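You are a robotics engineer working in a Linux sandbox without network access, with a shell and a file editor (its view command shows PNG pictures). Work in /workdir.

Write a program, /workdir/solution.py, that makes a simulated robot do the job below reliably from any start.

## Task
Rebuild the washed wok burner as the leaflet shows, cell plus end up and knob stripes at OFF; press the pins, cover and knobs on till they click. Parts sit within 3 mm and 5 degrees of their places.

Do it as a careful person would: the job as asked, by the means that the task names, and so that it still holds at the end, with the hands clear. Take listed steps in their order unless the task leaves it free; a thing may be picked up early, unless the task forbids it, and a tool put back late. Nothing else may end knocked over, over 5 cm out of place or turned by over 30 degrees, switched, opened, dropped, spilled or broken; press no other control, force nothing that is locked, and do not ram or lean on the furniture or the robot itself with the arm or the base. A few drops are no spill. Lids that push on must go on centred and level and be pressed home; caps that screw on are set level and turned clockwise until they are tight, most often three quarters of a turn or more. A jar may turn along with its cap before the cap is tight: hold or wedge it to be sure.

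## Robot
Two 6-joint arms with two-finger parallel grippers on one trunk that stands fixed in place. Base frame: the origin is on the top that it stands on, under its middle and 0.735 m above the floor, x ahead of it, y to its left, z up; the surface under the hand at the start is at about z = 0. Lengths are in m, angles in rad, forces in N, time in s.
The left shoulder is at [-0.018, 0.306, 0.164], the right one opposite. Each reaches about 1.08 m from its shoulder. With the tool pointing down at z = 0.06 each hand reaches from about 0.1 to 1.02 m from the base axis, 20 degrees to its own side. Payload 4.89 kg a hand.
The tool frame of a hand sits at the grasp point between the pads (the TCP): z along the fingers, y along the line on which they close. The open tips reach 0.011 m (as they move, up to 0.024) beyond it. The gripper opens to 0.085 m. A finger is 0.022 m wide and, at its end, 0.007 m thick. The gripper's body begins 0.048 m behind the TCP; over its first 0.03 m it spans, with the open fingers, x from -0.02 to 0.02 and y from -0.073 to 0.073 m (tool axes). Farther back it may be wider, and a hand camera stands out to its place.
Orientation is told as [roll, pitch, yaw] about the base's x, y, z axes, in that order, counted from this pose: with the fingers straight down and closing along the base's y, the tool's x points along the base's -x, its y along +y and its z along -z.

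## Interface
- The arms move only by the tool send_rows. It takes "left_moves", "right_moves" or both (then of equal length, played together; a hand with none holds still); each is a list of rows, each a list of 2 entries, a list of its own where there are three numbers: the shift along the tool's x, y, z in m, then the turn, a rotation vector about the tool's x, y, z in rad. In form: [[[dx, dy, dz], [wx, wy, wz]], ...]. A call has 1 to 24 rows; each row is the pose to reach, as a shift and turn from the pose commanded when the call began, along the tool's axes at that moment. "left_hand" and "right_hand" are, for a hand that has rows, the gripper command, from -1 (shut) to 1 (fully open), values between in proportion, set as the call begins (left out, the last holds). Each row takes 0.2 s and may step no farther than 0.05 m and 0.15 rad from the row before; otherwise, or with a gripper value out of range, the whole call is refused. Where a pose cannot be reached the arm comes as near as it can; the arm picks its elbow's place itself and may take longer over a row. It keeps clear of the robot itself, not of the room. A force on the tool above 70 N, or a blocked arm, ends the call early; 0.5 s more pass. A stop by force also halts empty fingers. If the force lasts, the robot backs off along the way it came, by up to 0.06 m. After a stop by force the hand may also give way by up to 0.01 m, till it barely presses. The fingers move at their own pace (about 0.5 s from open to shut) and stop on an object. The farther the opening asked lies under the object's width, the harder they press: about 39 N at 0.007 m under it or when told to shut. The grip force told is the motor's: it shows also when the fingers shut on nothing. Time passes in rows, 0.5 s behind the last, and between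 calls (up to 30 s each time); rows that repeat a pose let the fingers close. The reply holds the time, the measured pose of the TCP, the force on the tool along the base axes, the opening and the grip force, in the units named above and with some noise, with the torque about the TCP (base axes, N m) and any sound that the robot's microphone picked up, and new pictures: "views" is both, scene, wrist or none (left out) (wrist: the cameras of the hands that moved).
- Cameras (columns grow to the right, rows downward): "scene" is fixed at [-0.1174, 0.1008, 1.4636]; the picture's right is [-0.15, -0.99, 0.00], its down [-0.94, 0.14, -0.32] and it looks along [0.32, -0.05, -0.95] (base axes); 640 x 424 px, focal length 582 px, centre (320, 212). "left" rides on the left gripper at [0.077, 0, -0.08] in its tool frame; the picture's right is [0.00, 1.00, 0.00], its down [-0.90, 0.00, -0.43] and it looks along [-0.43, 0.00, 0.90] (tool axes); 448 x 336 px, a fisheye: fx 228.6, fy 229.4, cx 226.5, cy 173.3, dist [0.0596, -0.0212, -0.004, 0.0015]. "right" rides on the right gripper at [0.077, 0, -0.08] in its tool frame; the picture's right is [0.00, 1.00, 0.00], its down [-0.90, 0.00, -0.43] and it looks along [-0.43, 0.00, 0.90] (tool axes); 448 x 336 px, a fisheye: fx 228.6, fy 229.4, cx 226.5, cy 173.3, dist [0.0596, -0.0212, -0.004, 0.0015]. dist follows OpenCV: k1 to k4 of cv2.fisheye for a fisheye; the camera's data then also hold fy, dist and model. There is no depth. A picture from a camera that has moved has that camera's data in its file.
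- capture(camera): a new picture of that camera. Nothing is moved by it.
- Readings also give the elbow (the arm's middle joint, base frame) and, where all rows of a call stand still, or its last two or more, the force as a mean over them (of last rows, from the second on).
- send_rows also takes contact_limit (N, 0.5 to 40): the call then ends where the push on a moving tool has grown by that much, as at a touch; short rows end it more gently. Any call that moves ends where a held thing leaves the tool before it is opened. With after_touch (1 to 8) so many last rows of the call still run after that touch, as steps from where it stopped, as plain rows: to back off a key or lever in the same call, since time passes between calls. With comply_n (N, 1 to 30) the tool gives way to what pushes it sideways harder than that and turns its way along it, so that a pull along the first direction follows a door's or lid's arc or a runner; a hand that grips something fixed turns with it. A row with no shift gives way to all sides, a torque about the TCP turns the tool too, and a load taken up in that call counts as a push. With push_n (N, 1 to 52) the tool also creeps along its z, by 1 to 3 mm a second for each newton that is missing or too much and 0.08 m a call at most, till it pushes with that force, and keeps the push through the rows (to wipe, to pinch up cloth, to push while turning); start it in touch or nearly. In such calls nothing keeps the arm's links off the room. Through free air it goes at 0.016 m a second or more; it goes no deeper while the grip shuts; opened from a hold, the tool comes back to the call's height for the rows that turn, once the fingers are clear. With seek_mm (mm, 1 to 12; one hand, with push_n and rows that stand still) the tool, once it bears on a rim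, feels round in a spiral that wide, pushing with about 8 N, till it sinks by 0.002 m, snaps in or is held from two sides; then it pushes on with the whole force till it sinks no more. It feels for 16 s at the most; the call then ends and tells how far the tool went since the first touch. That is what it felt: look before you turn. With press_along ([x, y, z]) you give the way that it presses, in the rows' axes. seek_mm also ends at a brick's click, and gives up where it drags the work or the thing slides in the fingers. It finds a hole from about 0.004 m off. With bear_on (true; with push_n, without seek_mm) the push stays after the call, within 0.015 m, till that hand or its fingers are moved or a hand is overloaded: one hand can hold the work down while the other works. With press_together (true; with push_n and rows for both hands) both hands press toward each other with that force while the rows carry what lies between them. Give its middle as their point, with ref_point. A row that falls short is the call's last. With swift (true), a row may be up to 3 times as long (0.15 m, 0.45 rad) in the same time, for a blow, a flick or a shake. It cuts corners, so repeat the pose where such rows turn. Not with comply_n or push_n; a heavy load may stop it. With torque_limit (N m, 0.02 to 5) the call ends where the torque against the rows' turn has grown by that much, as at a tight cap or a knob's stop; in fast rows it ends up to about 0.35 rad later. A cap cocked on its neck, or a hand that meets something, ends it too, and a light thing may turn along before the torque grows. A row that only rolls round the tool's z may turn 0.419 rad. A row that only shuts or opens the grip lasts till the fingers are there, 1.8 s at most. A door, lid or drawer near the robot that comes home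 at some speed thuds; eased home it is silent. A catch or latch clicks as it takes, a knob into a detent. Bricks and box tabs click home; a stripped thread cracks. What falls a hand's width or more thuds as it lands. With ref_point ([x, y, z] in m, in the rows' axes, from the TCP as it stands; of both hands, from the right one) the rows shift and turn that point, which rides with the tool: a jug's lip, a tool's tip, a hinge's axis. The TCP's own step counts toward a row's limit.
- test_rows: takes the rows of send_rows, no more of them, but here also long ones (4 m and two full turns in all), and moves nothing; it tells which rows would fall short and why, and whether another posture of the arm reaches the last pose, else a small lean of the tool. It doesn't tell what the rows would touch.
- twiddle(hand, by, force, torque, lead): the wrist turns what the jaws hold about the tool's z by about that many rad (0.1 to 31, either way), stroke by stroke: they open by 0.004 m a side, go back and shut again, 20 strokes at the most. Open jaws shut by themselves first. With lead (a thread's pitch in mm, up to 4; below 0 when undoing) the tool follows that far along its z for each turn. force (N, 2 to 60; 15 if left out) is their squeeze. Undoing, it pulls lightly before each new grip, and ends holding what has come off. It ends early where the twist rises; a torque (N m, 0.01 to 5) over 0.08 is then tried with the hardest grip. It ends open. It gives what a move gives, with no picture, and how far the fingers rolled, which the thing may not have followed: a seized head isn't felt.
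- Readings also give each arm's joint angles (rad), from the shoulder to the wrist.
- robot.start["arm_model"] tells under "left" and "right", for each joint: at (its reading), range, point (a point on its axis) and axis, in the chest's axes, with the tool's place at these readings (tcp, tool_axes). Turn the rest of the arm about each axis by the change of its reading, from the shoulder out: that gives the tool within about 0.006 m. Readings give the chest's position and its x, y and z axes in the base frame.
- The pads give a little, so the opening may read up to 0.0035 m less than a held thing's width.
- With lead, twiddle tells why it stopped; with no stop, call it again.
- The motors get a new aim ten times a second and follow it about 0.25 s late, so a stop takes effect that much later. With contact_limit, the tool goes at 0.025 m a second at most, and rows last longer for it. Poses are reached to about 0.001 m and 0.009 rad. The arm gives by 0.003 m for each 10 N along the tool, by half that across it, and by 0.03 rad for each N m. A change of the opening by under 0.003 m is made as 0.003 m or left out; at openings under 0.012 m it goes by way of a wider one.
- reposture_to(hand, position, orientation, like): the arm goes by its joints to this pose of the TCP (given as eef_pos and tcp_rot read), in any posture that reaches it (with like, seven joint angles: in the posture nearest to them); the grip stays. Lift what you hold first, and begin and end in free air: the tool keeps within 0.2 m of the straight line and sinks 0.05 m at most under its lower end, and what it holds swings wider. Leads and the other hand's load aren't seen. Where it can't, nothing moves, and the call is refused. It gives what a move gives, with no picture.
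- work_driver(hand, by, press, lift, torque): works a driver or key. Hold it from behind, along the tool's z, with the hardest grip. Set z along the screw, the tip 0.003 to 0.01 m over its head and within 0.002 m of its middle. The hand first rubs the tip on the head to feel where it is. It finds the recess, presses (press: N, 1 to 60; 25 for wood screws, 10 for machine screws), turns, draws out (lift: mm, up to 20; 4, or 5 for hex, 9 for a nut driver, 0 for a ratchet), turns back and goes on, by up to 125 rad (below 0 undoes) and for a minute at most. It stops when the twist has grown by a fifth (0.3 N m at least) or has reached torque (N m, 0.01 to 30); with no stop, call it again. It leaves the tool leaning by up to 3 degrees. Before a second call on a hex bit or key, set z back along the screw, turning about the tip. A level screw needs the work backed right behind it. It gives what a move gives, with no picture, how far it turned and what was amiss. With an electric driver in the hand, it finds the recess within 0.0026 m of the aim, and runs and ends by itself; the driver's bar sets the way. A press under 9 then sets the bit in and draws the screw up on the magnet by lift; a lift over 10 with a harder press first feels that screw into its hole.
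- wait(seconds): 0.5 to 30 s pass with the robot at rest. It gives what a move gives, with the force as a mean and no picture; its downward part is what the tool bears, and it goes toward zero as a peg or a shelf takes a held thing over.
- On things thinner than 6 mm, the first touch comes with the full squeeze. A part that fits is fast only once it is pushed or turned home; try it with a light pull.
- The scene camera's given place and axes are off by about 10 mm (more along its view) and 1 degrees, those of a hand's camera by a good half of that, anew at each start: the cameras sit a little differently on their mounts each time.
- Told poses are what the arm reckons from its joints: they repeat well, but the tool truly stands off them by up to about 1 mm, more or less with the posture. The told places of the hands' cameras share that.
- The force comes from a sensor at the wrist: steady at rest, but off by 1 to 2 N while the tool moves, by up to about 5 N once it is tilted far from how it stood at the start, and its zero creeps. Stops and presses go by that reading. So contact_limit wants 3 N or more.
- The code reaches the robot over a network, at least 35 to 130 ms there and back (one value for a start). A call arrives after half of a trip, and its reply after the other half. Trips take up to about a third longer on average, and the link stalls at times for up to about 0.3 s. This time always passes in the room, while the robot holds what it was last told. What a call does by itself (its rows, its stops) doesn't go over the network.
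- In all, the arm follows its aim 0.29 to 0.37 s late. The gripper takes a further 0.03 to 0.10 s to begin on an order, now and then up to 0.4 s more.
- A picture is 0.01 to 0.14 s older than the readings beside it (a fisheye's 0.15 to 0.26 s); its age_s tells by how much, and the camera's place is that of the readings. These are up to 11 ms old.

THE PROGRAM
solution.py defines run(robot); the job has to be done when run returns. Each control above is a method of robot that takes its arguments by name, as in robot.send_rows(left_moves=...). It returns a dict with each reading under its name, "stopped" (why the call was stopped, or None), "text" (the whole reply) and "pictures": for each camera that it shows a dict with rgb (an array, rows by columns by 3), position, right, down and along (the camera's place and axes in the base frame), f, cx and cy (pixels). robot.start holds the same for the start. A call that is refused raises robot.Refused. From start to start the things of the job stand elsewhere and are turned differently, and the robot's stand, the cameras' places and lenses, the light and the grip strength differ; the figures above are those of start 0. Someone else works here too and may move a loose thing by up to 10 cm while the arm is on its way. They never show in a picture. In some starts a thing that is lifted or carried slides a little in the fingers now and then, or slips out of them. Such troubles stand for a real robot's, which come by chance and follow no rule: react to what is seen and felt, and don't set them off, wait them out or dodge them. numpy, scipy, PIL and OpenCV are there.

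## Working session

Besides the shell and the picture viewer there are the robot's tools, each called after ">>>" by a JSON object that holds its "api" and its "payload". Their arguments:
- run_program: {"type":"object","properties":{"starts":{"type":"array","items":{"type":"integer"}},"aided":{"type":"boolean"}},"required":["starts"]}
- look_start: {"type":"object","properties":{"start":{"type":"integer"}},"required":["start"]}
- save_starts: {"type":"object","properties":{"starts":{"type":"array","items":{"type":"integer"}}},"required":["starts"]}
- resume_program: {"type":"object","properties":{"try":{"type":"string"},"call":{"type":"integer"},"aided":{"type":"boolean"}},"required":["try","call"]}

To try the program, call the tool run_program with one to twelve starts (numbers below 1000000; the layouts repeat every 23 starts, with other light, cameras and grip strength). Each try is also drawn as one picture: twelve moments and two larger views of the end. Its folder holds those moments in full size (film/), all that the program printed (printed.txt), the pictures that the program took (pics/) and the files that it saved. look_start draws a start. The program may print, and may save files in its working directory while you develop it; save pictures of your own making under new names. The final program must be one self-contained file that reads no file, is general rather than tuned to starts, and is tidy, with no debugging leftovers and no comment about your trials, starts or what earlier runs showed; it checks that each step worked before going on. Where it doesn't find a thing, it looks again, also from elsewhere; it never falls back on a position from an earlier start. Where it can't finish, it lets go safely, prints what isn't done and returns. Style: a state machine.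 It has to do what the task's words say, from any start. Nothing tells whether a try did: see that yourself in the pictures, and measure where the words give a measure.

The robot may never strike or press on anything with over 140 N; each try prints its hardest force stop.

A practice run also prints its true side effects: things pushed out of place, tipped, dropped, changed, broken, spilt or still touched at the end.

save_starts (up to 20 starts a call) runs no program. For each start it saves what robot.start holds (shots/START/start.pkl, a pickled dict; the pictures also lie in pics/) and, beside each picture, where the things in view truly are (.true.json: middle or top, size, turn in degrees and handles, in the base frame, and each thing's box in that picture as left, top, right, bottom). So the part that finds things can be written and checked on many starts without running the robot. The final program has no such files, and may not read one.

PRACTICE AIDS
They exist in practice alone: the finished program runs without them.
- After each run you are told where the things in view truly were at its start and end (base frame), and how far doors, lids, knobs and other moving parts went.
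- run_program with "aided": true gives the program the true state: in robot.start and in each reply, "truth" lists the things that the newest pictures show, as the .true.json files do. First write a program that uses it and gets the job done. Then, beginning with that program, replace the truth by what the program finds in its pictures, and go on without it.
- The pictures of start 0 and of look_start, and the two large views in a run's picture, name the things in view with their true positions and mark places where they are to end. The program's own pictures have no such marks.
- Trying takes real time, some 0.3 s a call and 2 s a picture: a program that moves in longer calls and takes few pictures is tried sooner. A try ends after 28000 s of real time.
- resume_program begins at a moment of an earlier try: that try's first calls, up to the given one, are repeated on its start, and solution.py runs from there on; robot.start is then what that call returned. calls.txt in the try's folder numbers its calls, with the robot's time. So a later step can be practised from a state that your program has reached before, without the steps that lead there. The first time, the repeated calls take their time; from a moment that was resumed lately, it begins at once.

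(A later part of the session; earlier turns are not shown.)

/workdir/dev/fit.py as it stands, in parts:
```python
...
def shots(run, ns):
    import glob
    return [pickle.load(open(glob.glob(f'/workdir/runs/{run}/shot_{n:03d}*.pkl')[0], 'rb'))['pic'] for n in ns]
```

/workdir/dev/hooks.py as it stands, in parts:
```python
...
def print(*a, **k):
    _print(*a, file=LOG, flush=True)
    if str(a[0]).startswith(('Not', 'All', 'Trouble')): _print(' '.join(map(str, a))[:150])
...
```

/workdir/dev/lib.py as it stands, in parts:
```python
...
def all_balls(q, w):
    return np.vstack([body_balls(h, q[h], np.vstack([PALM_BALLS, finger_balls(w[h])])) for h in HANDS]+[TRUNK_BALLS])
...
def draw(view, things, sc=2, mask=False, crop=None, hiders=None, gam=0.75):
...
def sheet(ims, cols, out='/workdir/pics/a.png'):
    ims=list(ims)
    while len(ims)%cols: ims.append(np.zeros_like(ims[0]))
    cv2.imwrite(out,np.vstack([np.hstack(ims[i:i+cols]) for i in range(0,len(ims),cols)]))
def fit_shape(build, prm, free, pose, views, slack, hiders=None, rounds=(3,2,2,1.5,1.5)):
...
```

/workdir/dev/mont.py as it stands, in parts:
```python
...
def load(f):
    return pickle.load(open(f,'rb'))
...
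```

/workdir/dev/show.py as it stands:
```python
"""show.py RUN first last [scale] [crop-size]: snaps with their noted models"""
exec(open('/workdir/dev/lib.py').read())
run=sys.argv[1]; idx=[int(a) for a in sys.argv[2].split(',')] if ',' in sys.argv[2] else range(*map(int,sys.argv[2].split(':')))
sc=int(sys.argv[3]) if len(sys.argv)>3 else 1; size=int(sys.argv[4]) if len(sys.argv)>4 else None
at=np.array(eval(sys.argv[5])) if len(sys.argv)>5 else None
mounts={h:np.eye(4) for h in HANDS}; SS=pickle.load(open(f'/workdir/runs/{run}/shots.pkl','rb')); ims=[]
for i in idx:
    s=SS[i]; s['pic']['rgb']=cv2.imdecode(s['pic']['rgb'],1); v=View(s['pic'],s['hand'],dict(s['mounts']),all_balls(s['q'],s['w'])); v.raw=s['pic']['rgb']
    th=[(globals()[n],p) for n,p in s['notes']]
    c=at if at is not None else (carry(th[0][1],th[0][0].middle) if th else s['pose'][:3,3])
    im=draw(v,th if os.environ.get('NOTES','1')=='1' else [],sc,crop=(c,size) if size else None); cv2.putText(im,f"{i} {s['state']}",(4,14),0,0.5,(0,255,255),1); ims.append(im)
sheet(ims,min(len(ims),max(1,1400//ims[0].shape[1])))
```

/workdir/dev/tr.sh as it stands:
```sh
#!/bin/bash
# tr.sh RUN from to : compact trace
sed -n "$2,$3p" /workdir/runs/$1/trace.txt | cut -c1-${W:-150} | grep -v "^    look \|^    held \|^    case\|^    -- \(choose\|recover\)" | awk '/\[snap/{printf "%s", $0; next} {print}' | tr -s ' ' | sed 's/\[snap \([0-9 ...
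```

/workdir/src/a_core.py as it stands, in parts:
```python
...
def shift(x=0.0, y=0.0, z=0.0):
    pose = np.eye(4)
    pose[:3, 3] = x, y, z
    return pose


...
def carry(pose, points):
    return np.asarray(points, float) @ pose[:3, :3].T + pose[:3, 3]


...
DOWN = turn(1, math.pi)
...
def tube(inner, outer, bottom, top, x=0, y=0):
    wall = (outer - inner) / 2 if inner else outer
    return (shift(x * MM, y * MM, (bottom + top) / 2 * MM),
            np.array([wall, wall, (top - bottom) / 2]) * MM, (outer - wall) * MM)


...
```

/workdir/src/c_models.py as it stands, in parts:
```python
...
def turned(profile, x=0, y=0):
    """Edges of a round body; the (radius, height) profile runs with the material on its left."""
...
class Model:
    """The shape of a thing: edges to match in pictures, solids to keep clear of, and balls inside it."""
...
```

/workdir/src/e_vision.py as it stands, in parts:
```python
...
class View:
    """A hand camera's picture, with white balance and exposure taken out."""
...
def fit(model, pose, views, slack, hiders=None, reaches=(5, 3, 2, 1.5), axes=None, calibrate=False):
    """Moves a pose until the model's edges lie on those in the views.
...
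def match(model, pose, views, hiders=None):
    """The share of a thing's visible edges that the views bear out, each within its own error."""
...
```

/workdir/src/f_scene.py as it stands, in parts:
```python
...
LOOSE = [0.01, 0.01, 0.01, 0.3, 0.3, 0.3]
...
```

```bash
cd /workdir; W=170 dev/tr.sh 018_start119 376 700
```

```text
 Next: support arm
 -- reach 407.1
 plan support arm right 1.6 lean 0.0 0.028 True
 #75 confirm [-0.5 0.1 0. ] 0.67
 -- take 410.4
 down None [-0.3634 0.3995 0.4923] [ 0. -0.4 1. ]
 #76 confirm [0.4 0.4 0. ] 0.71
 grip 0.006 [-0.5 -0.6 1. ] 38.2
Trouble with the support arm: the hand was stopped: stopped in row 5 (right hand): the held thing left the tool; the commanded pose is now the measured one
 recover 0.0 None | 
 Next: support arm
 -- search 418.9
 #77 #78 #79 #80 #81 fitting 1017 105025
 support arm 0.8 [ 417. -345. 40.] 0.0 TAKEN
 support arm 0.52 [ 417. -344. 36.] 0.0 
 Next: support arm
 -- reach 440.7
 plan support arm right 1.8 lean 0.0 0.028 True
 #82 confirm [0.6 0.5 0. ] 0.67
 -- take 451.3
 down None [-0.7134 0.0591 0.3914] [ 0.5 -0.7 0.6]
 #83 confirm [0. 0.2 0. ] 0.7
 grip 0.006 [0.1 0.1 1.1] 38.4
 lift 0.006 [ 0.1 -0.4 -1.1] [0.05, 0.0, -0.01] None | 
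 #84 watch [-0.4 -0.1 0. ] [ 0.1 0.1 -0.1]
 -- bring 457.9
Trouble made: dropped support arm 4 of 11 [ 478. -260. 198.]
Trouble with the support arm: the right arm was stopped on its way: the held thing left the tool
 recover 0.0 None | 
 Next: support arm
 -- search 463.1
 #85 #86 #87 seated support arm [0.13, 0.11, 0.13, 0.21] [-2.4 -3.6 22.6] [-8.1 4.5 -1. ] 7.4
 #88 #89 fitting 458 1297
 support arm 0.82 [ 448. -291. 28.] 0.0 TAKEN
 Next: support arm
 -- reach 483.1
 plan support arm right 1.8 lean 0.4 0.085 (array([ 0.3799, 0.1578, -0.0113]), 0.0)
 #90 confirm [ 1. -0.6 -0. ] 0.81
 -- take 497.6
 down None [ 0.1392 -0.0475 0.2264] [1.7 0. 1.1]
 #91 confirm [0.4 0.1 0. ] 0.71
 grip 0.072 [ 1. -0.1 1.3] 38.8
 lift 0.072 [0.8 0.3 0.1] [-0.14, 0.11, 0.04] None | 
 #92 watch [0.3 0.1 0.2] [-0.2 0.1 0.1]
 -- set_down 504.1
Trouble with the support arm: the right arm was stopped on its way: stopped in row 12 (right hand): the held thing left the tool; the commanded pose is now the measured o
 recover 0.0 None | 
 Next: support arm
 -- search 509.6
 #93 #94 #95 seated support arm [0.08, -0.01, -0.08, 0.05] [-0.9 0.1 -0.1] [ 0. -0. -0.] 0.32
 fitting 290 0
 fitting 145 0
 fitting 21 0
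 fitting 564 91091
 fitting 188 0
 fitting 16 0
 fitting 162 1
 fitting 198 0
 fitting 842 300378
 fitting 452 0
 fitting 289 119
 fitting 565 1
 fitting 41 0
 fitting 907 608934
 fitting 0 0
 fitting 219 0
 fitting 1034 14011
 #96 #97 fitting 769 532
 support arm 0.85 [407. 154. 3.] 1.57 TAKEN
 support arm 0.84 [407. 154. 3.] 1.57 TAKEN
 Next: support arm
 -- reach 544.5
 plan support arm right 2.3 lean 0.2 0.028 True
 #98 confirm [-0.2 0.2 0. ] 0.78
 -- take 556.0
 down None [-0.6515 -0.4174 -0.1732] [ 0.7 -0.3 0.7]
 #99 confirm [-0. 0.1 0. ] 0.76
 grip 0.006 [ 0.5 -0.2 1. ] 38.3
 lift 0.006 [ 0.8 -0.8 -0.8] [0.11, 0.11, 0.0] None | 
 #100 watch [-0.1 -0. 0. ] [ 0. 0.1 -0.1]
 -- bring 562.7
Trouble made: dropped support arm 12 of 15 [ 497. -141. 192.]
Trouble with the support arm: the right arm was stopped on its way: the held thing left the tool
 recover 0.0 None | 
 Next: support arm
 -- search 569.7
 #101 #102 #103 seated support arm [0.14, 0.03, -0.0, 0.01] [-1.1 0.5 0.1] [ 0. 0.1 -0.1] 0.39
 fitting 1414 652528
 fitting 183 77
 fitting 1274 514584
 fitting 907 194356
 fitting 1325 909214
 fitting 512 1409
 fitting 11 0
 fitting 1069 902874
 fitting 1288 750662
 #104 fitting 1562 1121676
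 support arm 0.57 [ 478. -131. 107.] 1.54 TAKEN
 support arm 0.57 [ 478. -131. 107.] 1.54 
 Next: support arm
 -- reach 610.5
 plan support arm right 6.9 lean 0.54 0.072 (array([ 0.2198, 0.1579, -0.0113]), 0.0)
 #105 confirm [-0.1 0.5 0. ] 0.62
 -- take 631.1
 down None [-1.3055 0.0655 0.617 ] [ 0.9 -1. 4.2]
 #106 confirm [-0.2 -0.1 0. ] 0.6
 grip 0.0232 [15.4 2.1 12.7] 38.3
Trouble with the support arm: the fingers did not close on it
 Next: support arm
 -- search 639.9
 #107 #108 #109 seated support arm [0.13, 0.15, 0.13, 0.11] [-7.4 16.7 -4.1] [12.1 7.1 -1.5] 3.41
 fitting 1738 2437591
 fitting 2234 1575701
 fitting 1231 455014
 fitting 1724 2773499
 fitting 1022 68092
 fitting 1673 174293
 fitting 1886 1225731
 fitting 757 115490
 fitting 1349 829453
 fitting 0 0
 fitting 352 2535
 fitting 270 355
 fitting 523 144
 fitting 1174 434800
 fitting 569 392357
 fitting 0 0
 fitting 316 54130
 #110 #111 fitting 1282 549894
 #112 fitting 1075 319398
 fitting 874 3182
 fitting 1139 673328
 fitting 1047 334543
 fitting 1082 388958
 fitting 356 884
 fitting 613 1276
 fitting 976 278606
 fitting 748 173370
 #113 #114 seated support arm [0.17, 0.09, 0.13, 0.07] [-1. 0.1 -0. ] [ 0. -0. 0.] 0.34
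 fitting 1601 1541260
 fitting 1514 470842
 fitting 1518 1083673
 fitting 1325 880785
 fitting 994 141324
 fitting 1360 163152
 fitting 1042 93488
 fitting 1163 874977
 fitting 1023 436817
 #115 fitting 1693 1315738
 support arm 0.6 [ 476. -122. 98.] 1.54 TAKEN
 support arm 0.6 [ 476. -122. 98.] 1.53 TAKEN
 Next: support arm
 -- reach 781.3
 plan support arm right 7.3 lean 1.55 0.0795 (array([ 0.38 , -0.7363, 0.003 ]), 1.5707963267933258)
 #116 confirm [0.2 0.7 0. ] 0.75
 -- take 805.7
 down None [ 0.1879 -0.2911 0.2735] [ 0.6 -0.7 1.3]
 #117 confirm [-0.3 -0.1 0. ] 0.57
 grip 0.0575 [ 0.5 -0.7 0.9] 38.9
 lift 0.0575 [ 0.2 -0.6 -1.5] [0.1, 0.0, -0.01] None | 
 #118 watch [-0.4 -0.3 -0.1] [-0. -0.1 -0.5]
 -- set_down 812.0
 #119 watch [ 0.2 -0.2 -0.1] [-0.3 -0. -0. ]
 in [-0.01 0.25 1.49] [ 0.2 -0.7 0.8] 0.0575 TOUCH | 
 open 0.066 [ 0.4 -0.8 0.2] None | 
 Next: support arm
 -- reach 825.3
 plan support arm right 2.3 lean 0.0 0.028 True
 #120 confirm [-0.1 0.1 0. ] 0.68
 -- take 828.5
 down None [0.3397 0.1389 0.0903] [ 0.4 -0.6 0.9]
 #121 confirm [0.2 0.2 0. ] 0.72
 grip 0.006 [-0.1 -0.8 0.9] 38.3
 lift 0.006 [ 0.2 -0.7 -0.8] [0.1, 0.02, -0.01] None | 
 #122 watch [0.1 0.2 0. ] [-0. 0.1 -0.1]
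 -- bring 834.9
 #123 watch [-0.2 -0. -0. ] [-0. 0. -0.]
 #124 watch [-0.1 -0. -0.1] [-0. -0. -0.]
 -- insert 839.3
 in [-0.27 0.13 -0.28] [ 0.3 -0.7 0.5] 0.006 TOUCH | 
 -- release 844.4
 open 0.014 [ 0.1 -1. 0.5] None | 
 -- check 847.3
 #125 seated support arm [0.67, 0.55, 0.42, 0.28] [ 0.1 -0.1 0. ] [ 0. -0. 0.] 0.05
 Next: support arm
 -- reach 849.0
 plan support arm right 1.3 lean 0.0 0.028 True
 #126 confirm [-0.2 0.4 0. ] 0.65
 -- take 852.0
 down None [-0.1325 -0.1549 -0.408 ] [ 0.7 -1. 0.7]
 #127 confirm [0.3 0.1 0. ] 0.69
 grip 0.006 [ 0.4 -0.6 0.9] 38.0
 lift 0.006 [ 0.3 -0.8 -1.2] [0.11, 0.05, -0.01] None | 
 #128 watch [-0.5 -0.1 0. ] [ 0.1 -0. -0. ]
 -- bring 858.5
Trouble with the support arm: the right arm was stopped on its way: stopped in row 9 (right hand): the held thing left the tool; the commanded pose is now the measured on
 recover 0.0 None | 
 Next: support arm
 -- search 863.2
 #129 #130 #131 seated support arm [0.2, 0.09, 0.1, 0.03] [-1.3 0.7 -0.1] [-0. -0. -0.1] 0.5
 fitting 1447 2294664
 fitting 1459 626880
 fitting 1721 3787191
 fitting 588 15830
 fitting 1486 1979398
```

```bash
cd /workdir; grep -n "Trouble\|plan support" runs/018_start114/trace.txt | cut -c1-170; tail -3 runs/018_start114/trace.txt | cut -c1-150
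```

```text
200:Trouble with the white spark pin: there is no way to grip it
497:Trouble made: dropped centre burner 6 of 13 [ 377. -244.  170.]
498:Trouble with the centre burner: the right arm was stopped on its way: the held thing left the tool
600:    plan support arm right 2.0 lean 0.0 0.028 True
613:Trouble made: dropped support arm 4 of 11 [ 467. -246.  173.]
614:Trouble with the support arm: the right arm was stopped on its way: the held thing left the tool
654:    plan support arm right 2.4 lean 0.0 0.028 True
667:Trouble made: dropped support arm 9 of 13 [ 456. -128.  190.]
668:Trouble with the support arm: the right arm was stopped on its way: the held thing left the tool
817:    plan support arm left 2.4 lean 0.2 0.028 True
849:    plan support arm right 2.3 lean 0.0 0.028 True
881:    plan support arm right 1.4 lean 0.0 0.028 True
913:    plan support arm right 2.0 lean 0.51 0.085 (array([ 0.5798, -0.682 , -0.0113]), 0.0)
934:    plan support arm right 2.4 lean 0.2 0.028 True
966:    plan support arm right 10.6 lean 1.97 0.072 (array([0.3997, 0.1435, 0.003 ]), 1.5707963267933258)
974:Trouble with the support arm: the hand was stopped: stopped in row 3 (right hand): the held thing left the tool; the commanded pose is now the measured one
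1001:    plan support arm right 10.6 lean 2.17 0.072 (array([0.3997, 0.1435, 0.003 ]), 1.5707963267933258)
1010:Trouble with the support arm: the hand was stopped: stopped in row 3 (right hand): the held thing left the tool; the commanded pose is now the measured one
1037:    plan support arm left 10.1 lean 1.97 0.072 (array([0.3455, 0.1583, 0.003 ]), 1.5707963267933258)
1045:Trouble with the support arm: the fingers did not close on it
1073:    plan support arm right 10.9 lean 1.97 0.06 (array([0.3997, 0.1435, 0.003 ]), 1.5707963267933258)
1082:Trouble with the support arm: the hand was stopped: stopped in row 3 (right hand): the held thing left the tool; the commanded pose is now the measured one
1311:Trouble with the support arm: there is no way to grip it
    fitting 0 0
Not done: cpu limit
cpu 1568.344023144
```

```bash
cd /workdir; W=170 dev/tr.sh 018_start114 960 1090 | grep -v "^ fitting"
```

```text
 #173 seated support arm [0.53, 0.37, 0.18, 0.12] [ 0.3 0.6 -0. ] [ 0. -0. 0.2] 0.22
 Next: support arm
 -- reach 1220.0
 plan support arm right 10.6 lean 1.97 0.072 (array([0.3997, 0.1435, 0.003 ]), 1.5707963267933258)
 #174 confirm [-1. 0.2 0. ] 0.75
 -- take 1227.1
 down None [-0.4215 -0.3242 0.1777] [-2.2 0.1 2.3]
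 #175 confirm [0.8 0.3 0. ] 0.64
 grip 0.0468 [-1.9 -0.8 8.2] 35.8
Trouble with the support arm: the hand was stopped: stopped in row 3 (right hand): the held thing left the tool; the commanded pose is now the measured one
 recover 0.0 None | 
 Next: support arm
 -- search 1236.9
 #176 #177 #178 fitting 1029 572
 #179 fitting 970 15989
 support arm 0.81 [649. -89. 3.] 1.57 TAKEN
 Next: support arm
 -- reach 1267.8
 plan support arm right 10.6 lean 2.17 0.072 (array([0.3997, 0.1435, 0.003 ]), 1.5707963267933258)
 #180 confirm [-0.7 0.3 0. ] 0.71
 -- take 1287.0
 down None [-0.6719 0.0058 -0.5077] [-2.7 0.4 3.1]
 #181 confirm [ 1.8 1.3 -0. ] 0.6
 down None [ 0.6007 0.3625 -0.0425] [-2.4 0.6 2.3]
 grip 0.0489 [-3.1 0.4 5.2] 38.3
Trouble with the support arm: the hand was stopped: stopped in row 3 (right hand): the held thing left the tool; the commanded pose is now the measured one
 recover 0.0 None | 
 Next: support arm
 -- search 1298.2
 #182 #183 fitting 1067 7819
 #184 #185 fitting 878 3052
 support arm 0.8 [644. -83. 3.] 1.57 TAKEN
 Next: support arm
 -- reach 1322.9
 plan support arm left 10.1 lean 1.97 0.072 (array([0.3455, 0.1583, 0.003 ]), 1.5707963267933258)
 #186 confirm [ 0. -0.1 0. ] 0.73
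 -- take 1341.1
 down None [0.0591 0.0714 0.0822] [0. 0. 0.7]
 #187 confirm [ 0.8 0.3 -0. ] 0.6
 grip 0.0 [0.2 0.1 1. ] 31.4
Trouble with the support arm: the fingers did not close on it
 Next: support arm
 -- search 1352.3
 #188 #189 #190 fitting 1127 3065
 #191 fitting 994 16910
 support arm 0.79 [650. -82. 3.] 1.57 TAKEN
 Next: support arm
 -- reach 1378.1
 plan support arm right 10.9 lean 1.97 0.06 (array([0.3997, 0.1435, 0.003 ]), 1.5707963267933258)
 #192 confirm [-0.7 0.4 0. ] 0.76
 -- take 1396.8
 down None [ 0.2001 -0.1221 -0.1936] [-2. 0.7 1.1]
 #193 confirm [1.6 0.3 0. ] 0.56
 down None [ 0.2453 -0.6423 -0.1015] [-2.2 0.3 1.3]
 grip 0.0473 [-4.2 -0.4 9.6] 37.0
Trouble with the support arm: the hand was stopped: stopped in row 3 (right hand): the held thing left the tool; the commanded pose is now the measured one
 recover 0.0 None | 
 Next: support arm
 -- search 1407.5
 #194
```

```bash
cd /workdir; for s in 130 131 132 133 134 135 136 137 138 139; do echo "== $s"; grep -n "Trouble\|plan support.*array" runs/018_start$s/trace.txt | grep -v "stopped on its way: the held thing left the tool$" | sed 's/Trouble with the//; s/the commanded pose.*//; s/stopped in row/row/; s/support arm/arm/' | cut -c1-125; done
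```

```text
== 130
263: flame ring: the right arm was stopped on its way: out of reach
543:Trouble made: dropped cell cover 10 of 20 [ 424. -101.  203.]
1287: cell cover: there is no way to grip it
1349: cell cover: there is no way to grip it
1379: cell cover: there is no way to grip it
2111: cell cover: there is no way to grip it
3265: cell cover: it was not found
== 131
500:Trouble made: dropped arm 9 of 13 [495. 164. 190.]
605:    plan arm right 12.1 lean 1.54 0.0795 (array([ 0.5797, -0.3162,  0.0041]), 1.5707963267933258)
639:Trouble made: dropped arm 9 of 13 [496. 162. 191.]
672:    plan arm right 7.1 lean 1.6 0.072 (array([ 0.5997, -0.1705,  0.003 ]), 1.5707963267933258)
680: arm: the fingers did not close on it
743:    plan arm right 8.0 lean 1.57 0.06 (array([ 0.5997, -0.1705,  0.003 ]), 1.5707963267933258)
752: arm: the fingers did not close on it
868:    plan arm left 8.1 lean 1.51 0.072 (array([ 0.5997, -0.1705,  0.003 ]), 1.5707963267933258)
876: arm: the fingers did not close on it
936:    plan arm left 11.2 lean 0.98 0.0816 (array([ 0.24  ,  0.5638, -0.0113]), 0.0)
1001:Trouble made: dropped arm 1 of 16 [ 374. -136.  150.]
1099: arm: it is no longer where it was
1151:    plan arm left 5.4 lean 0.77 0.085 (array([ 0.3802,  0.4641, -0.0113]), 0.0)
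== 132
330:Trouble made: dropped arm 11 of 15 [499.  90. 192.]
528:Trouble made: dropped arm 2 of 11 [462. -82. 161.]
573:Trouble made: dropped arm 7 of 12 [501.  54. 192.]
697:    plan arm left 1.4 lean 0.0 0.085 (array([ 0.3799,  0.3898, -0.0113]), 0.0)
815:    plan arm right 11.2 lean 1.97 0.072 (array([0.3603, 0.3555, 0.003 ]), 1.5707963267933258)
823: arm: the hand was stopped: row 3 (right hand): the held thing left the tool; 
852:    plan arm left 14.2 lean 2.37 0.06 (array([0.4145, 0.5503, 0.003 ]), 1.5707963267933258)
873:    plan arm left 8.5 lean 0.97 0.085 (array([ 0.4202,  0.7101, -0.0113]), 0.0)
927:    plan arm left 9.7 lean 1.52 0.0795 (array([0.4145, 0.5503, 0.003 ]), 1.5707963267933258)
948:    plan arm left 7.9 lean 0.77 0.085 (array([ 0.4202,  0.71  , -0.0113]), 0.0)
== 133
332: arm: the hand was stopped: row 5 (left hand): the held thing left the tool; 
366:Trouble made: dropped arm 1 of 15 [ 450. -307.  152.]
427:Trouble made: dropped arm 1 of 11 [ 444. -158.  152.]
473:Trouble made: dropped arm 4 of 14 [ 481. -153.  175.]
508: arm: it is no longer where it was
564: arm: it is no longer where it was
618:    plan arm right 1.0 lean 0.53 0.085 (array([ 0.5798, -0.48  , -0.0113]), 0.0)
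625: arm: it is no longer where it was
653:    plan arm right 5.3 lean 0.83 0.085 (array([ 0.5798,  0.0199, -0.0113]), 0.0)
706:    plan arm right 4.8 lean 0.97 0.085 (array([ 0.5798, -0.48  , -0.0113]), 0.0)
727:    plan arm right 0.6 lean 0.4 0.085 (array([ 0.4398, -0.52  , -0.0113]), 0.0)
781:    plan arm right 6.3 lean 1.81 0.072 (array([0.3457, 0.34  , 0.003 ]), 1.5707963267933258)
789: arm: the fingers did not close on it
818:    plan arm right 8.0 lean 1.55 0.072 (array([0.3457, 0.34  , 0.003 ]), 1.5707963267933258)
826: arm: the fingers did not close on it
855:    plan arm right 7.6 lean 1.54 0.072 (array([0.3402, 0.3598, 0.003 ]), 1.5707963267933258)
858: arm: it is no longer where it was
888:    plan arm right 9.8 lean 1.97 0.085 (array([0.3402, 0.3598, 0.003 ]), 1.5707963267933258)
909:    plan arm left 10.7 lean 0.77 0.085 (array([ 0.4601,  0.6598, -0.0113]), 0.0)
== 134
174:Trouble made: dropped white spark pin 12 of 16 [359. 110. 170.]
325:Trouble made: dropped flame ring 15 of 20 [351.  84. 172.]
603:Trouble made: dropped cell 14 of 20 [256. 136. 244.]
1736: cell: it was not found
1742: cell: the right arm was stopped on its way: out of reach
1748: cell: the right arm was stopped on its way: out of reach
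== 135
141: drip pan: the hand was stopped: row 5 (right hand): the held thing left the tool; 
339:Trouble made: dropped centre burner 3 of 13 [ 392. -364.  149.]
402: arm: the hand was stopped: row 5 (right hand): the held thing left the tool; 
435:Trouble made: dropped arm 7 of 11 [ 494. -136.  189.]
1608: arm: it was not found
== 136
176:Trouble made: dropped white spark pin 10 of 22 [ 467. -333.  204.]
312:Trouble made: dropped flame ring 9 of 20 [447. 114. 196.]
572:Trouble made: dropped cell 5 of 20 [ 371. -386.  224.]
== 137
509:Trouble made: dropped arm 2 of 13 [ 456. -380.  155.]
553:Trouble made: dropped arm 1 of 14 [ 447. -459.  148.]
621:Trouble made: dropped arm 10 of 17 [416. -92. 235.]
763:    plan arm left 11.3 lean 0.6 0.055 (array([ 0.38  ,  0.1782, -0.0113]), 0.0)
768: arm: the fingers met something on their way down
832:    plan arm right 6.2 lean 0.95 0.0816 (array([ 0.5802, -0.682 , -0.0113]), 0.0)
885:    plan arm right 0.8 lean 0.0 0.085 (array([ 0.5798, -0.6819, -0.0113]), 0.0)
== 138
544:Trouble made: dropped cell cover 16 of 23 [240. 135. 242.]
639: cell cover: it did not go in
654: cell cover: it did not go in
690: cell cover: it did not go in
705: cell cover: it did not go in
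741: cell cover: it did not go in
756: cell cover: it did not go in
792: cell cover: it did not go in
== 139
174:Trouble made: dropped white spark pin 3 of 14 [503.  10. 165.]
361:Trouble made: dropped flame ring 18 of 22 [383. 162. 175.]
629:Trouble made: dropped cell 17 of 21 [193. 265. 192.]
1782: cell: it was not found
3032: cell: it was not found
4287: cell: it was not found
```

```bash
cd /workdir; W=170 dev/tr.sh 018_start138 540 700 | grep -v "^ fitting" | head -90
```

```text
 #107 watch [-0.4 0.4 0.2] [-0.1 -0. -0. ]
 -- bring 600.0
Trouble made: dropped cell cover 16 of 23 [240. 135. 242.]
Trouble with the cell cover: the left arm was stopped on its way: the held thing left the tool
 recover 0.0 None | 
 Next: cell cover
 -- search 608.7
 #108 #109 #110 seated cell cover [0.32, 0.24, 0.13, 0.14] [-0.7 -0.4 -0.2] [-0. -0.1 -0. ] 0.28
 #111 #112 seated cell cover [0.3, 0.29, 0.13, 0.14] [-0.3 -0.5 -0.3] [ 0. -0.1 -0. ] 0.22
 #113 #114 fitting 1467 61961
 cell cover 0.66 [307. 103. 120.] 0.0 TAKEN
 cell cover 0.64 [307. 103. 118.] 3.14 TAKEN
 Next: cell cover
 -- reach 677.3
 plan cell cover left 1.6 lean 0.0 0.065 True
 #115 confirm [ 0.1 -0.6 0. ] 0.65
 -- take 686.0
 down None [-0.2837 -0.0498 0.4819] [ 0.7 -0.5 0. ]
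 #116 confirm [-0.1 -0.1 0. ] 0.64
 grip 0.0428 [ 0.6 -0.3 -0.3] 38.5
 lift 0.0428 [ 0.9 -0.3 -0.8] [0.04, 0.13, -0.01] None | 
 #117 watch [0.3 0.3 0.2] [ 0. 0.1 -0. ]
 -- bring 693.2
 #118 watch [-0. 0.1 0.3] [ 0.1 -0. -0. ]
 #119 watch [0.2 0.1 0.3] [ 0.1 -0. -0. ]
 -- insert 697.3
 in [ 0.3 0.12 16.53] [ 0.2 -0.1 0.7] 0.0428 TOUCH | 
 push [ 0. -0.28 16.43] [ 2.1 -1.1 6.7] 0.0428 None | the left tool went since the first touch: [-0.0006, -0.0002, 0.0]
Trouble with the cell cover: it did not go in
 recover 0.0428 None | 
 -- bring 720.0
 #120 watch [ 0.2 -0. 0.2] [ 0. -0.1 -0. ]
 #121 watch [0.1 0. 0. ] [ 0. -0.2 0. ]
 -- insert 722.8
 in [ 0.39 0.07 16.76] [1.3 0.2 0.7] 0.0428 TOUCH | 
 push [ 0.59 -1.53 16.76] [0.9 2. 5.7] 0.0428 None | the left tool went since the first touch: [0.0001, -0.0013, 0.0001]
Trouble with the cell cover: it did not go in
 recover 0.0428 None | 
 -- set_down 745.7
 #122 watch [ 0. -0. 0.] [-0. 0. -0.]
 in [0.19 0.54 1.33] [ 0.9 -0.3 0.1] 0.0428 TOUCH | 
 open 0.0516 [ 0.6 -0.5 -0.3] None | 
 Next: cell cover
 -- reach 757.1
 plan cell cover left 1.7 lean 0.0 0.065 True
 #123 confirm [ 0.7 -0.2 0. ] 0.68
 -- take 758.8
 down None [ 0.4586 0.728 -0.5141] [ 0.5 0. -0.2]
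 #124 confirm [-0.3 0.3 0. ] 0.64
 grip 0.0428 [ 0.6 -0.2 0. ] 38.7
 lift 0.0428 [ 0.8 -0.3 -1.4] [0.04, 0.12, -0.01] None | 
 #125 watch [0. 0.3 0.2] [0. 0.2 0. ]
 -- bring 766.1
 #126 watch [0.1 0. 0.2] [ 0. -0. 0.]
 #127 watch [0.1 0. 0.1] [ 0. -0.2 0. ]
 -- insert 770.5
 in [ 0.29 0.41 16.36] [ 0.6 -0.5 0. ] 0.0428 TOUCH | 
 push [-0.01 0.51 16.36] [ 1.6 -1.6 6.4] 0.0428 None | the left tool went since the first touch: [-0.0005, 0.0002, 0.0001]
Trouble with the cell cover: it did not go in
 recover 0.0428 None | 
 -- bring 794.0
 #128 watch [0.1 0. 0.1] [ 0. -0.1 0. ]
 #129 watch [0. 0. 0.] [ 0.1 -0.2 0. ]
```

```bash
cd /workdir; export OMP_NUM_THREADS=1 OPENBLAS_NUM_THREADS=1; NOTES=0 python3 dev/show.py 018_start138 105,106,113,114,115,116,123,124 4 330 && echo ok
```

```text
ok
```

View /workdir/pics/a.png

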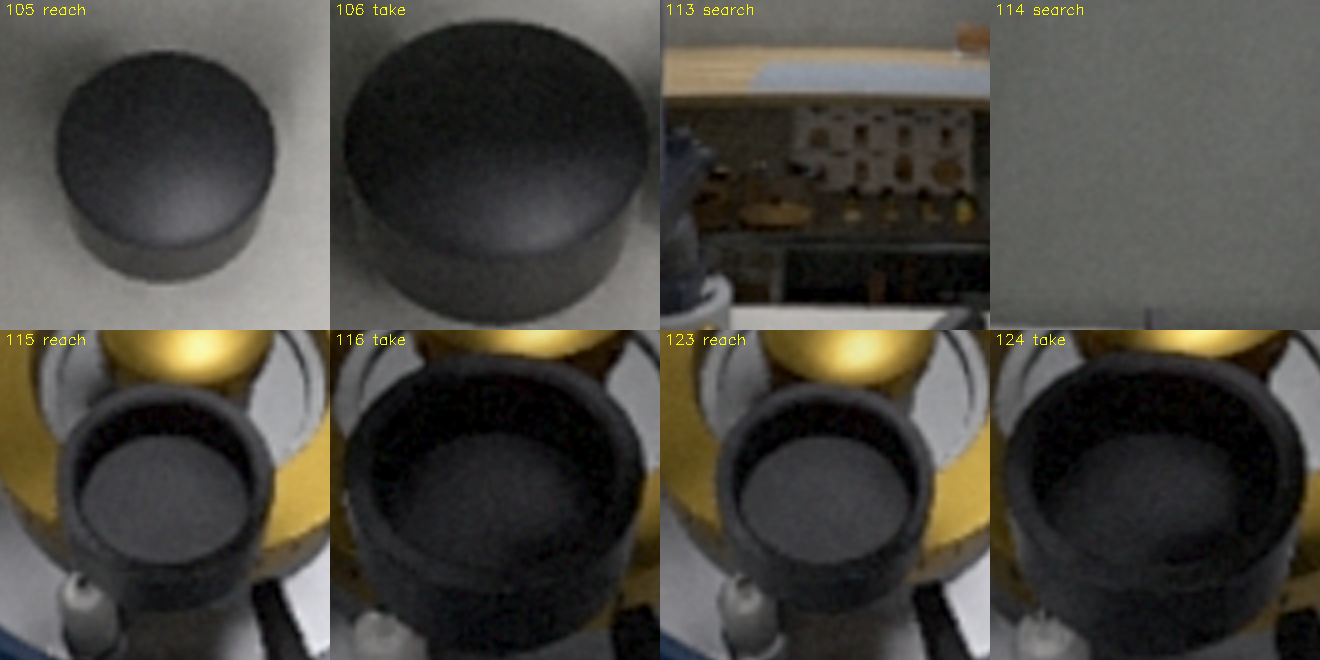

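```bash
cd /workdir; export OMP_NUM_THREADS=1 OPENBLAS_NUM_THREADS=1; cat dev/ev.py; cat > /tmp/c.py <<'E'
exec(open('/workdir/dev/ev.py').read())
SS=pickle.load(open('/workdir/runs/018_start138/shots.pkl','rb'))
def V(i):
    s=SS[i]; s['pic']['rgb']=cv2.imdecode(s['pic']['rgb'],1) if s['pic']['rgb'].ndim<3 else s['pic']['rgb']; v=View(s['pic'],s['hand'],dict(s['mounts']),all_balls(s['q'],s['w'])); v.raw=s['pic']['rgb']; return v
vs=[V(i) for i in (111,112,113,114,115,116)]
p=SS[116]['notes'][0][1]
pose=p@shift(z=0.0195)@DOWN
def build(q): return Model([turned([(0,q['d']),(q['r'],q['d']),(q['r'],0),(21.3, 0), (21.3, 18.3), (15, 20.2), (0, 21)])], [tube(q['r'],21.3,0,q['d']),tube(0, 21.3, q['d'], 18.5)])
for d in (11,13,15):
    prm,po=fit_shape(build,dict(r=17.5,d=d),['r','d'],pose,vs,LOOSE)
m=build(prm); print(match(m,po,vs), match(m,fit(m,p,vs,LOOSE,None),vs))
sheet([draw(v,[(m,po)],4,crop=(carry(po,m.middle),330)) for v in vs[2:]],4)
E
python3 /tmp/c.py
```

```text
exec(open('/workdir/dev/lib.py').read())
np.set_printoptions(suppress=True, linewidth=200, precision=3)
VERB='-v' in sys.argv
def trace(*a):
    if VERB: print('   ',*a)
def truth(s):
    out={}
    for f in glob.glob(f'/workdir/shots/{s%23}/pics/*.true.json'):
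        for t in json.load(open(f))['things']: out[t['name'],tuple(np.round(t['centre'],3))]=t
    return list(out.values())
def true_mat(s):
    A=sorted([t for t in truth(s) if 'arm' in t['name']],key=lambda t:t['centre'][1]); c=np.mean([t['centre'] for t in A],0)
    d=np.subtract(A[-1]['centre'],A[0]['centre']); return shift(c[0],c[1])@turn(2,math.atan2(-d[0],d[1]))
def survey_views(run):
    S=Scene(TRUNK_BALLS); V,_=load_views(run,S.mounts)
    V=[v for v in V if (v.info['state'] in ('','survey','close') if 'state' in v.info else not any(p[0] is not None for p in v.info.get('parts',[])))]
    return S,V
def prepared(run):
    S,V=survey_views(run); f=f'/workdir/runs/{run}/prep.pkl'
    if not os.path.exists(f):
        assert S.find_case('left',[v for v in V if v.hand=='left'][:4]) or S.find_case('left',V)
        for h in HANDS: S.calibrate(h,V)
        S.find_walls(V); S.find_leaflet(V)
        pickle.dump((S.case,dict(S.mounts),S.leaflet,S.right,S.left,S.far),open(f,'wb'))
    S.case,m,S.leaflet,S.right,S.left,S.far=pickle.load(open(f,'rb')); S.mounts.update(m)
    return S,V
def start_of(run): return int(run.split('start')[1])
RUNS=[a for a in sys.argv[1:] if 'start' in a] or [os.path.basename(os.path.dirname(f)) for f in sorted(glob.glob('/workdir/runs/012_*/shots.pkl')) if '011_start93' not in f and '011_start104' not in f]
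def pmap(fn,runs=None):
    import multiprocessing as mp
    cv2.setNumThreads(1)
    with mp.Pool(2) as P:
        for r in P.imap(fn,runs or RUNS): print(r,flush=True)
class FakeRobot:
    class Refused(Exception): pass
    def __init__(s,q,w=None):
        s.start={'t':0,'text':'','stopped':None}
        for h in HANDS:
            T=tool_pose(h,q[h]); s.start[h+'_eef_pos']=T[:3,3]; s.start[h+'_tcp_rot']=Rotation.from_matrix((T@inverse(DOWN))[:3,:3]).as_euler('xyz')
            s.start[h+'_joint angles']=np.insert(q[h],2,0); s.start[h+'_width']=w[h] if w else 0.085
def snaps(run): return pickle.load(open(f'/workdir/runs/{run}/shots.pkl','rb'))
def scene_at(s,S=None):
    S=S or Scene(TRUNK_BALLS); S.mounts.update(s['mounts']); S.case,S.mat,S.leaflet=s['case'],s['mat'],s['leaflet']; S.right,S.left,S.far=s['walls']
    for p,(pose,seat) in zip(S.parts,s['parts']): p.pose,p.seat=pose,seat
    return S
def things_of(s):
    t=s.get('truth') or []
    return t['things'] if isinstance(t,dict) else t
def all_truth(run):
    """truth at the survey, from every picture"""
    out=[]
    for t in [t for s in snaps(run) if s.get('state') in ('','survey','close') for t in things_of(s)][::-1]+truth(start_of(run)):
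        if not any(u['name']==t['name'] and (norm(np.subtract(u['centre'],t['centre']))<0.02 or t['name'].split()[-1] not in ('arm','knob','bezel')) for u in out): out.append(t)
    return out
KEY={'drip pan':'pan','white spark pin':'white','copper flame sensor':'copper','burner head':'head','flame ring':'ring','centre burner':'centre','support arm':'arm','cell':'red','cell cover':'cover','bezel':'bezel','knob':'knob'}
def true_scene(run):
    """scene with parts at their true places (upright); copper from the run's own findings"""
    S,V=prepared(run); T=all_truth(run); S.mat=true_mat(start_of(run)); used=[]
    for p in S.parts:
        for t in T:
            if KEY[p.kind.name] in t['name'] and not any(t is u for u in used):
                used.append(t); p.pose=shift(*t['centre'])@turn(2,math.radians(t['yaw']+(90 if p.kind.model is KNOB else 0)))@shift(*-p.kind.model.middle); p.true=t; break
    return S,V
def found_scene(run):
    """scene with the mat and parts as the run itself had them after the survey (white pin left out)"""
    S,V=prepared(run); s=[s for s in snaps(run) if s['state'] not in ('','survey','close')]
    if not s: return true_scene(run)
    S.mat=s[0]['mat'] if s[0]['mat'] is not None else true_mat(start_of(run))
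    for p,(pose,_) in zip(S.parts,s[0]['parts']): p.pose=pose
    S.parts[1].pose=None
    return S,V
{'r': '17.48±0.04', 'd': '15.11±0.12'} [306.9 103.  128.5] tilt 3.136 match 0.72
{'r': '17.49±0.04', 'd': '15.18±0.11'} [306.9 103.  128.5] tilt 3.135 match 0.72
{'r': '17.48±0.04', 'd': '15.12±0.11'} [306.9 103.  128.6] tilt 3.135 match 0.72
0.7241697712489128 0.709514841546724
```

```bash
cd /workdir; W=170 dev/tr.sh 018_start135 430 1620 | grep -v "^ fitting" | sed 's/fitting [0-9 ]*//' | grep -v "^ *#[0-9# ]*$" | head -40;  export OMP_NUM_THREADS=1 OPENBLAS_NUM_THREADS=1; grep -n "snap" runs/018_start135/trace.txt | awk -F: '$1>435' | head -3; ls runs/018_start135/film | head -20
```

```text
 lift 0.0061 [ 0.2 0.4 -2.4] [-0.07, 0.02, -0.02] None | 
 #91 watch [-0. -0.1 0. ] [-0.3 0.1 -0.2]
 -- bring 486.0
Trouble made: dropped support arm 7 of 11 [ 494. -136. 189.]
Trouble with the support arm: the right arm was stopped on its way: the held thing left the tool
 recover 0.0 None | 
 Next: support arm
 -- search 492.0
 #92 #93 #94 seated support arm [0.15, 0.06, 0.05, 0.07] [-0.4 -0.4 -0. ] [ 0. -0. -0.] 0.18
 #99 seated support arm [0.11, 0.02, -0.0, 0.01] [-0.1 0.2 -0.1] [ 0. -0. -0.] 0.07
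 support arm 0.52 [ 468. -140. 97.] 1.58 
 #101 #102 #103 #104 #105 #106 #107 #108 seated support arm [0.13, 0.03, 0.0, 0.06] [-0. 0.3 -0. ] [-0. -0. 0.] 0.09
 #109 #110 #111 #112 #113 #114 #115 #116 #117 #118 #119 #120 seated support arm [0.13, 0.03, 0.0, 0.06] [-0. 0.3 -0. ] [-0. -0. 0.] 0.09
 #123 #124 #125 #126 #127 #128 #129 #130 #131 #132 #133 #134 seated support arm [0.13, 0.03, 0.0, 0.06] [-0. 0.3 -0. ] [-0. -0. 0.] 0.09
 support arm 0.44 [692. 388. 24.] 1.2 
Trouble with the support arm: it was not found
 -- survey 927.8
 #135 #136 #137 #138 #139 calibrate left 0.7773 [ 0.3817 -0.1337] 0.0624
443:    [snap 92 right]
445:    [snap 93 right]
447:    [snap 94 right]
00_0s.png
01_29s.png
02_75s.png
03_102s.png
04_189s.png
05_240s.png
06_332s.png
07_420s.png
08_626s.png
09_839s.png
10_1093s.png
11_1168s.png
```

```bash
cd /workdir; export OMP_NUM_THREADS=1 OPENBLAS_NUM_THREADS=1; NOTES=0 python3 dev/show.py 018_start135 92:101 3 440 "[0.467,-0.14,0.097]" && echo ok; cat dev/t_hull.py | head -60
```

```text
ok
exec(open('/workdir/dev/ev.py').read())
found_trace=lambda *a:None
def feats(k,q,near,H):
    if k.colour!='white': return ''
    f=lambda r,h:(lambda c:np.median(c.mean(1)) if len(c) else np.nan)(flank(PIN,q,r,h,near,H))
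    b=f(5.8,(14,22,30)); return f' body {b:.2f} leg {f(2.5,(2,5,8))/b:.2f} upperleg {f(2.5,(7,9))/b:.2f} cone {f(5,(33.5,35.5))/b:.2f} tip {f(1.2,(39,41))/b:.2f}'
def f(job):
    run,a,b,idx,true,reach=job; SS=snaps(run); S=scene_at(SS[a]); V,_=load_views(run,S.mounts); V=V[a:b]
    part=S.parts[idx] if isinstance(idx,int) else next(p for p in S.parts if idx in p.kind.name and p.pose is None); k=part.kind; part.pose=None; M=k.model
    H=Solids(S.things()); t0=time.time(); out=f'{run} {a}:{b} {k.name}'; seen=[]
    for s in S.suspects(k,V,np.array(true)+[0.03,-0.04,0.1],0.12):
        m=carry(s,M.middle)
        if any(norm(m-o)<TILE/2 for o in seen): continue
        seen.append(m); C=S.candidates(k,V,[s]+S.fallen_guesses(k,V,m,60))
        for n,(sc,q) in enumerate(C[:3]):
            mm=carry(q,M.middle)
            if n==0 or apart(M,q,[c[1] for c in C[:n]])>0.003: out+=f'\n    {"  "*n}{time.time()-t0:.0f}s {sc:.2f} off {norm(mm-true)/MM:.0f} {(mm/MM).round()} up {q[2,:3].round(2)}'+feats(k,q,closest(V,mm,5,H),H)
    return out+f'\n    end {time.time()-t0:.0f}s'
jobs=[('017_start119',81,84,'arm',(.423,-.3,.013),.13),('017_start119',102,108,'arm',(.423,-.3,.013),.13),('017_start121',101,107,'arm',(.354,-.107,.015),.13),
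 ('016_start14',109,114,'arm',(.433,-.072,.05),.13),('016_start20',150,153,'knob',(.263,-.642,.012),.13),
 ('016_start29',56,67,1,(.527,-.172,.006),.13),('017_start114',32,45,1,(.451,-.313,.019),.13)]
if 'white' in sys.argv: jobs=jobs[-2:]
pmap(f,jobs)
```

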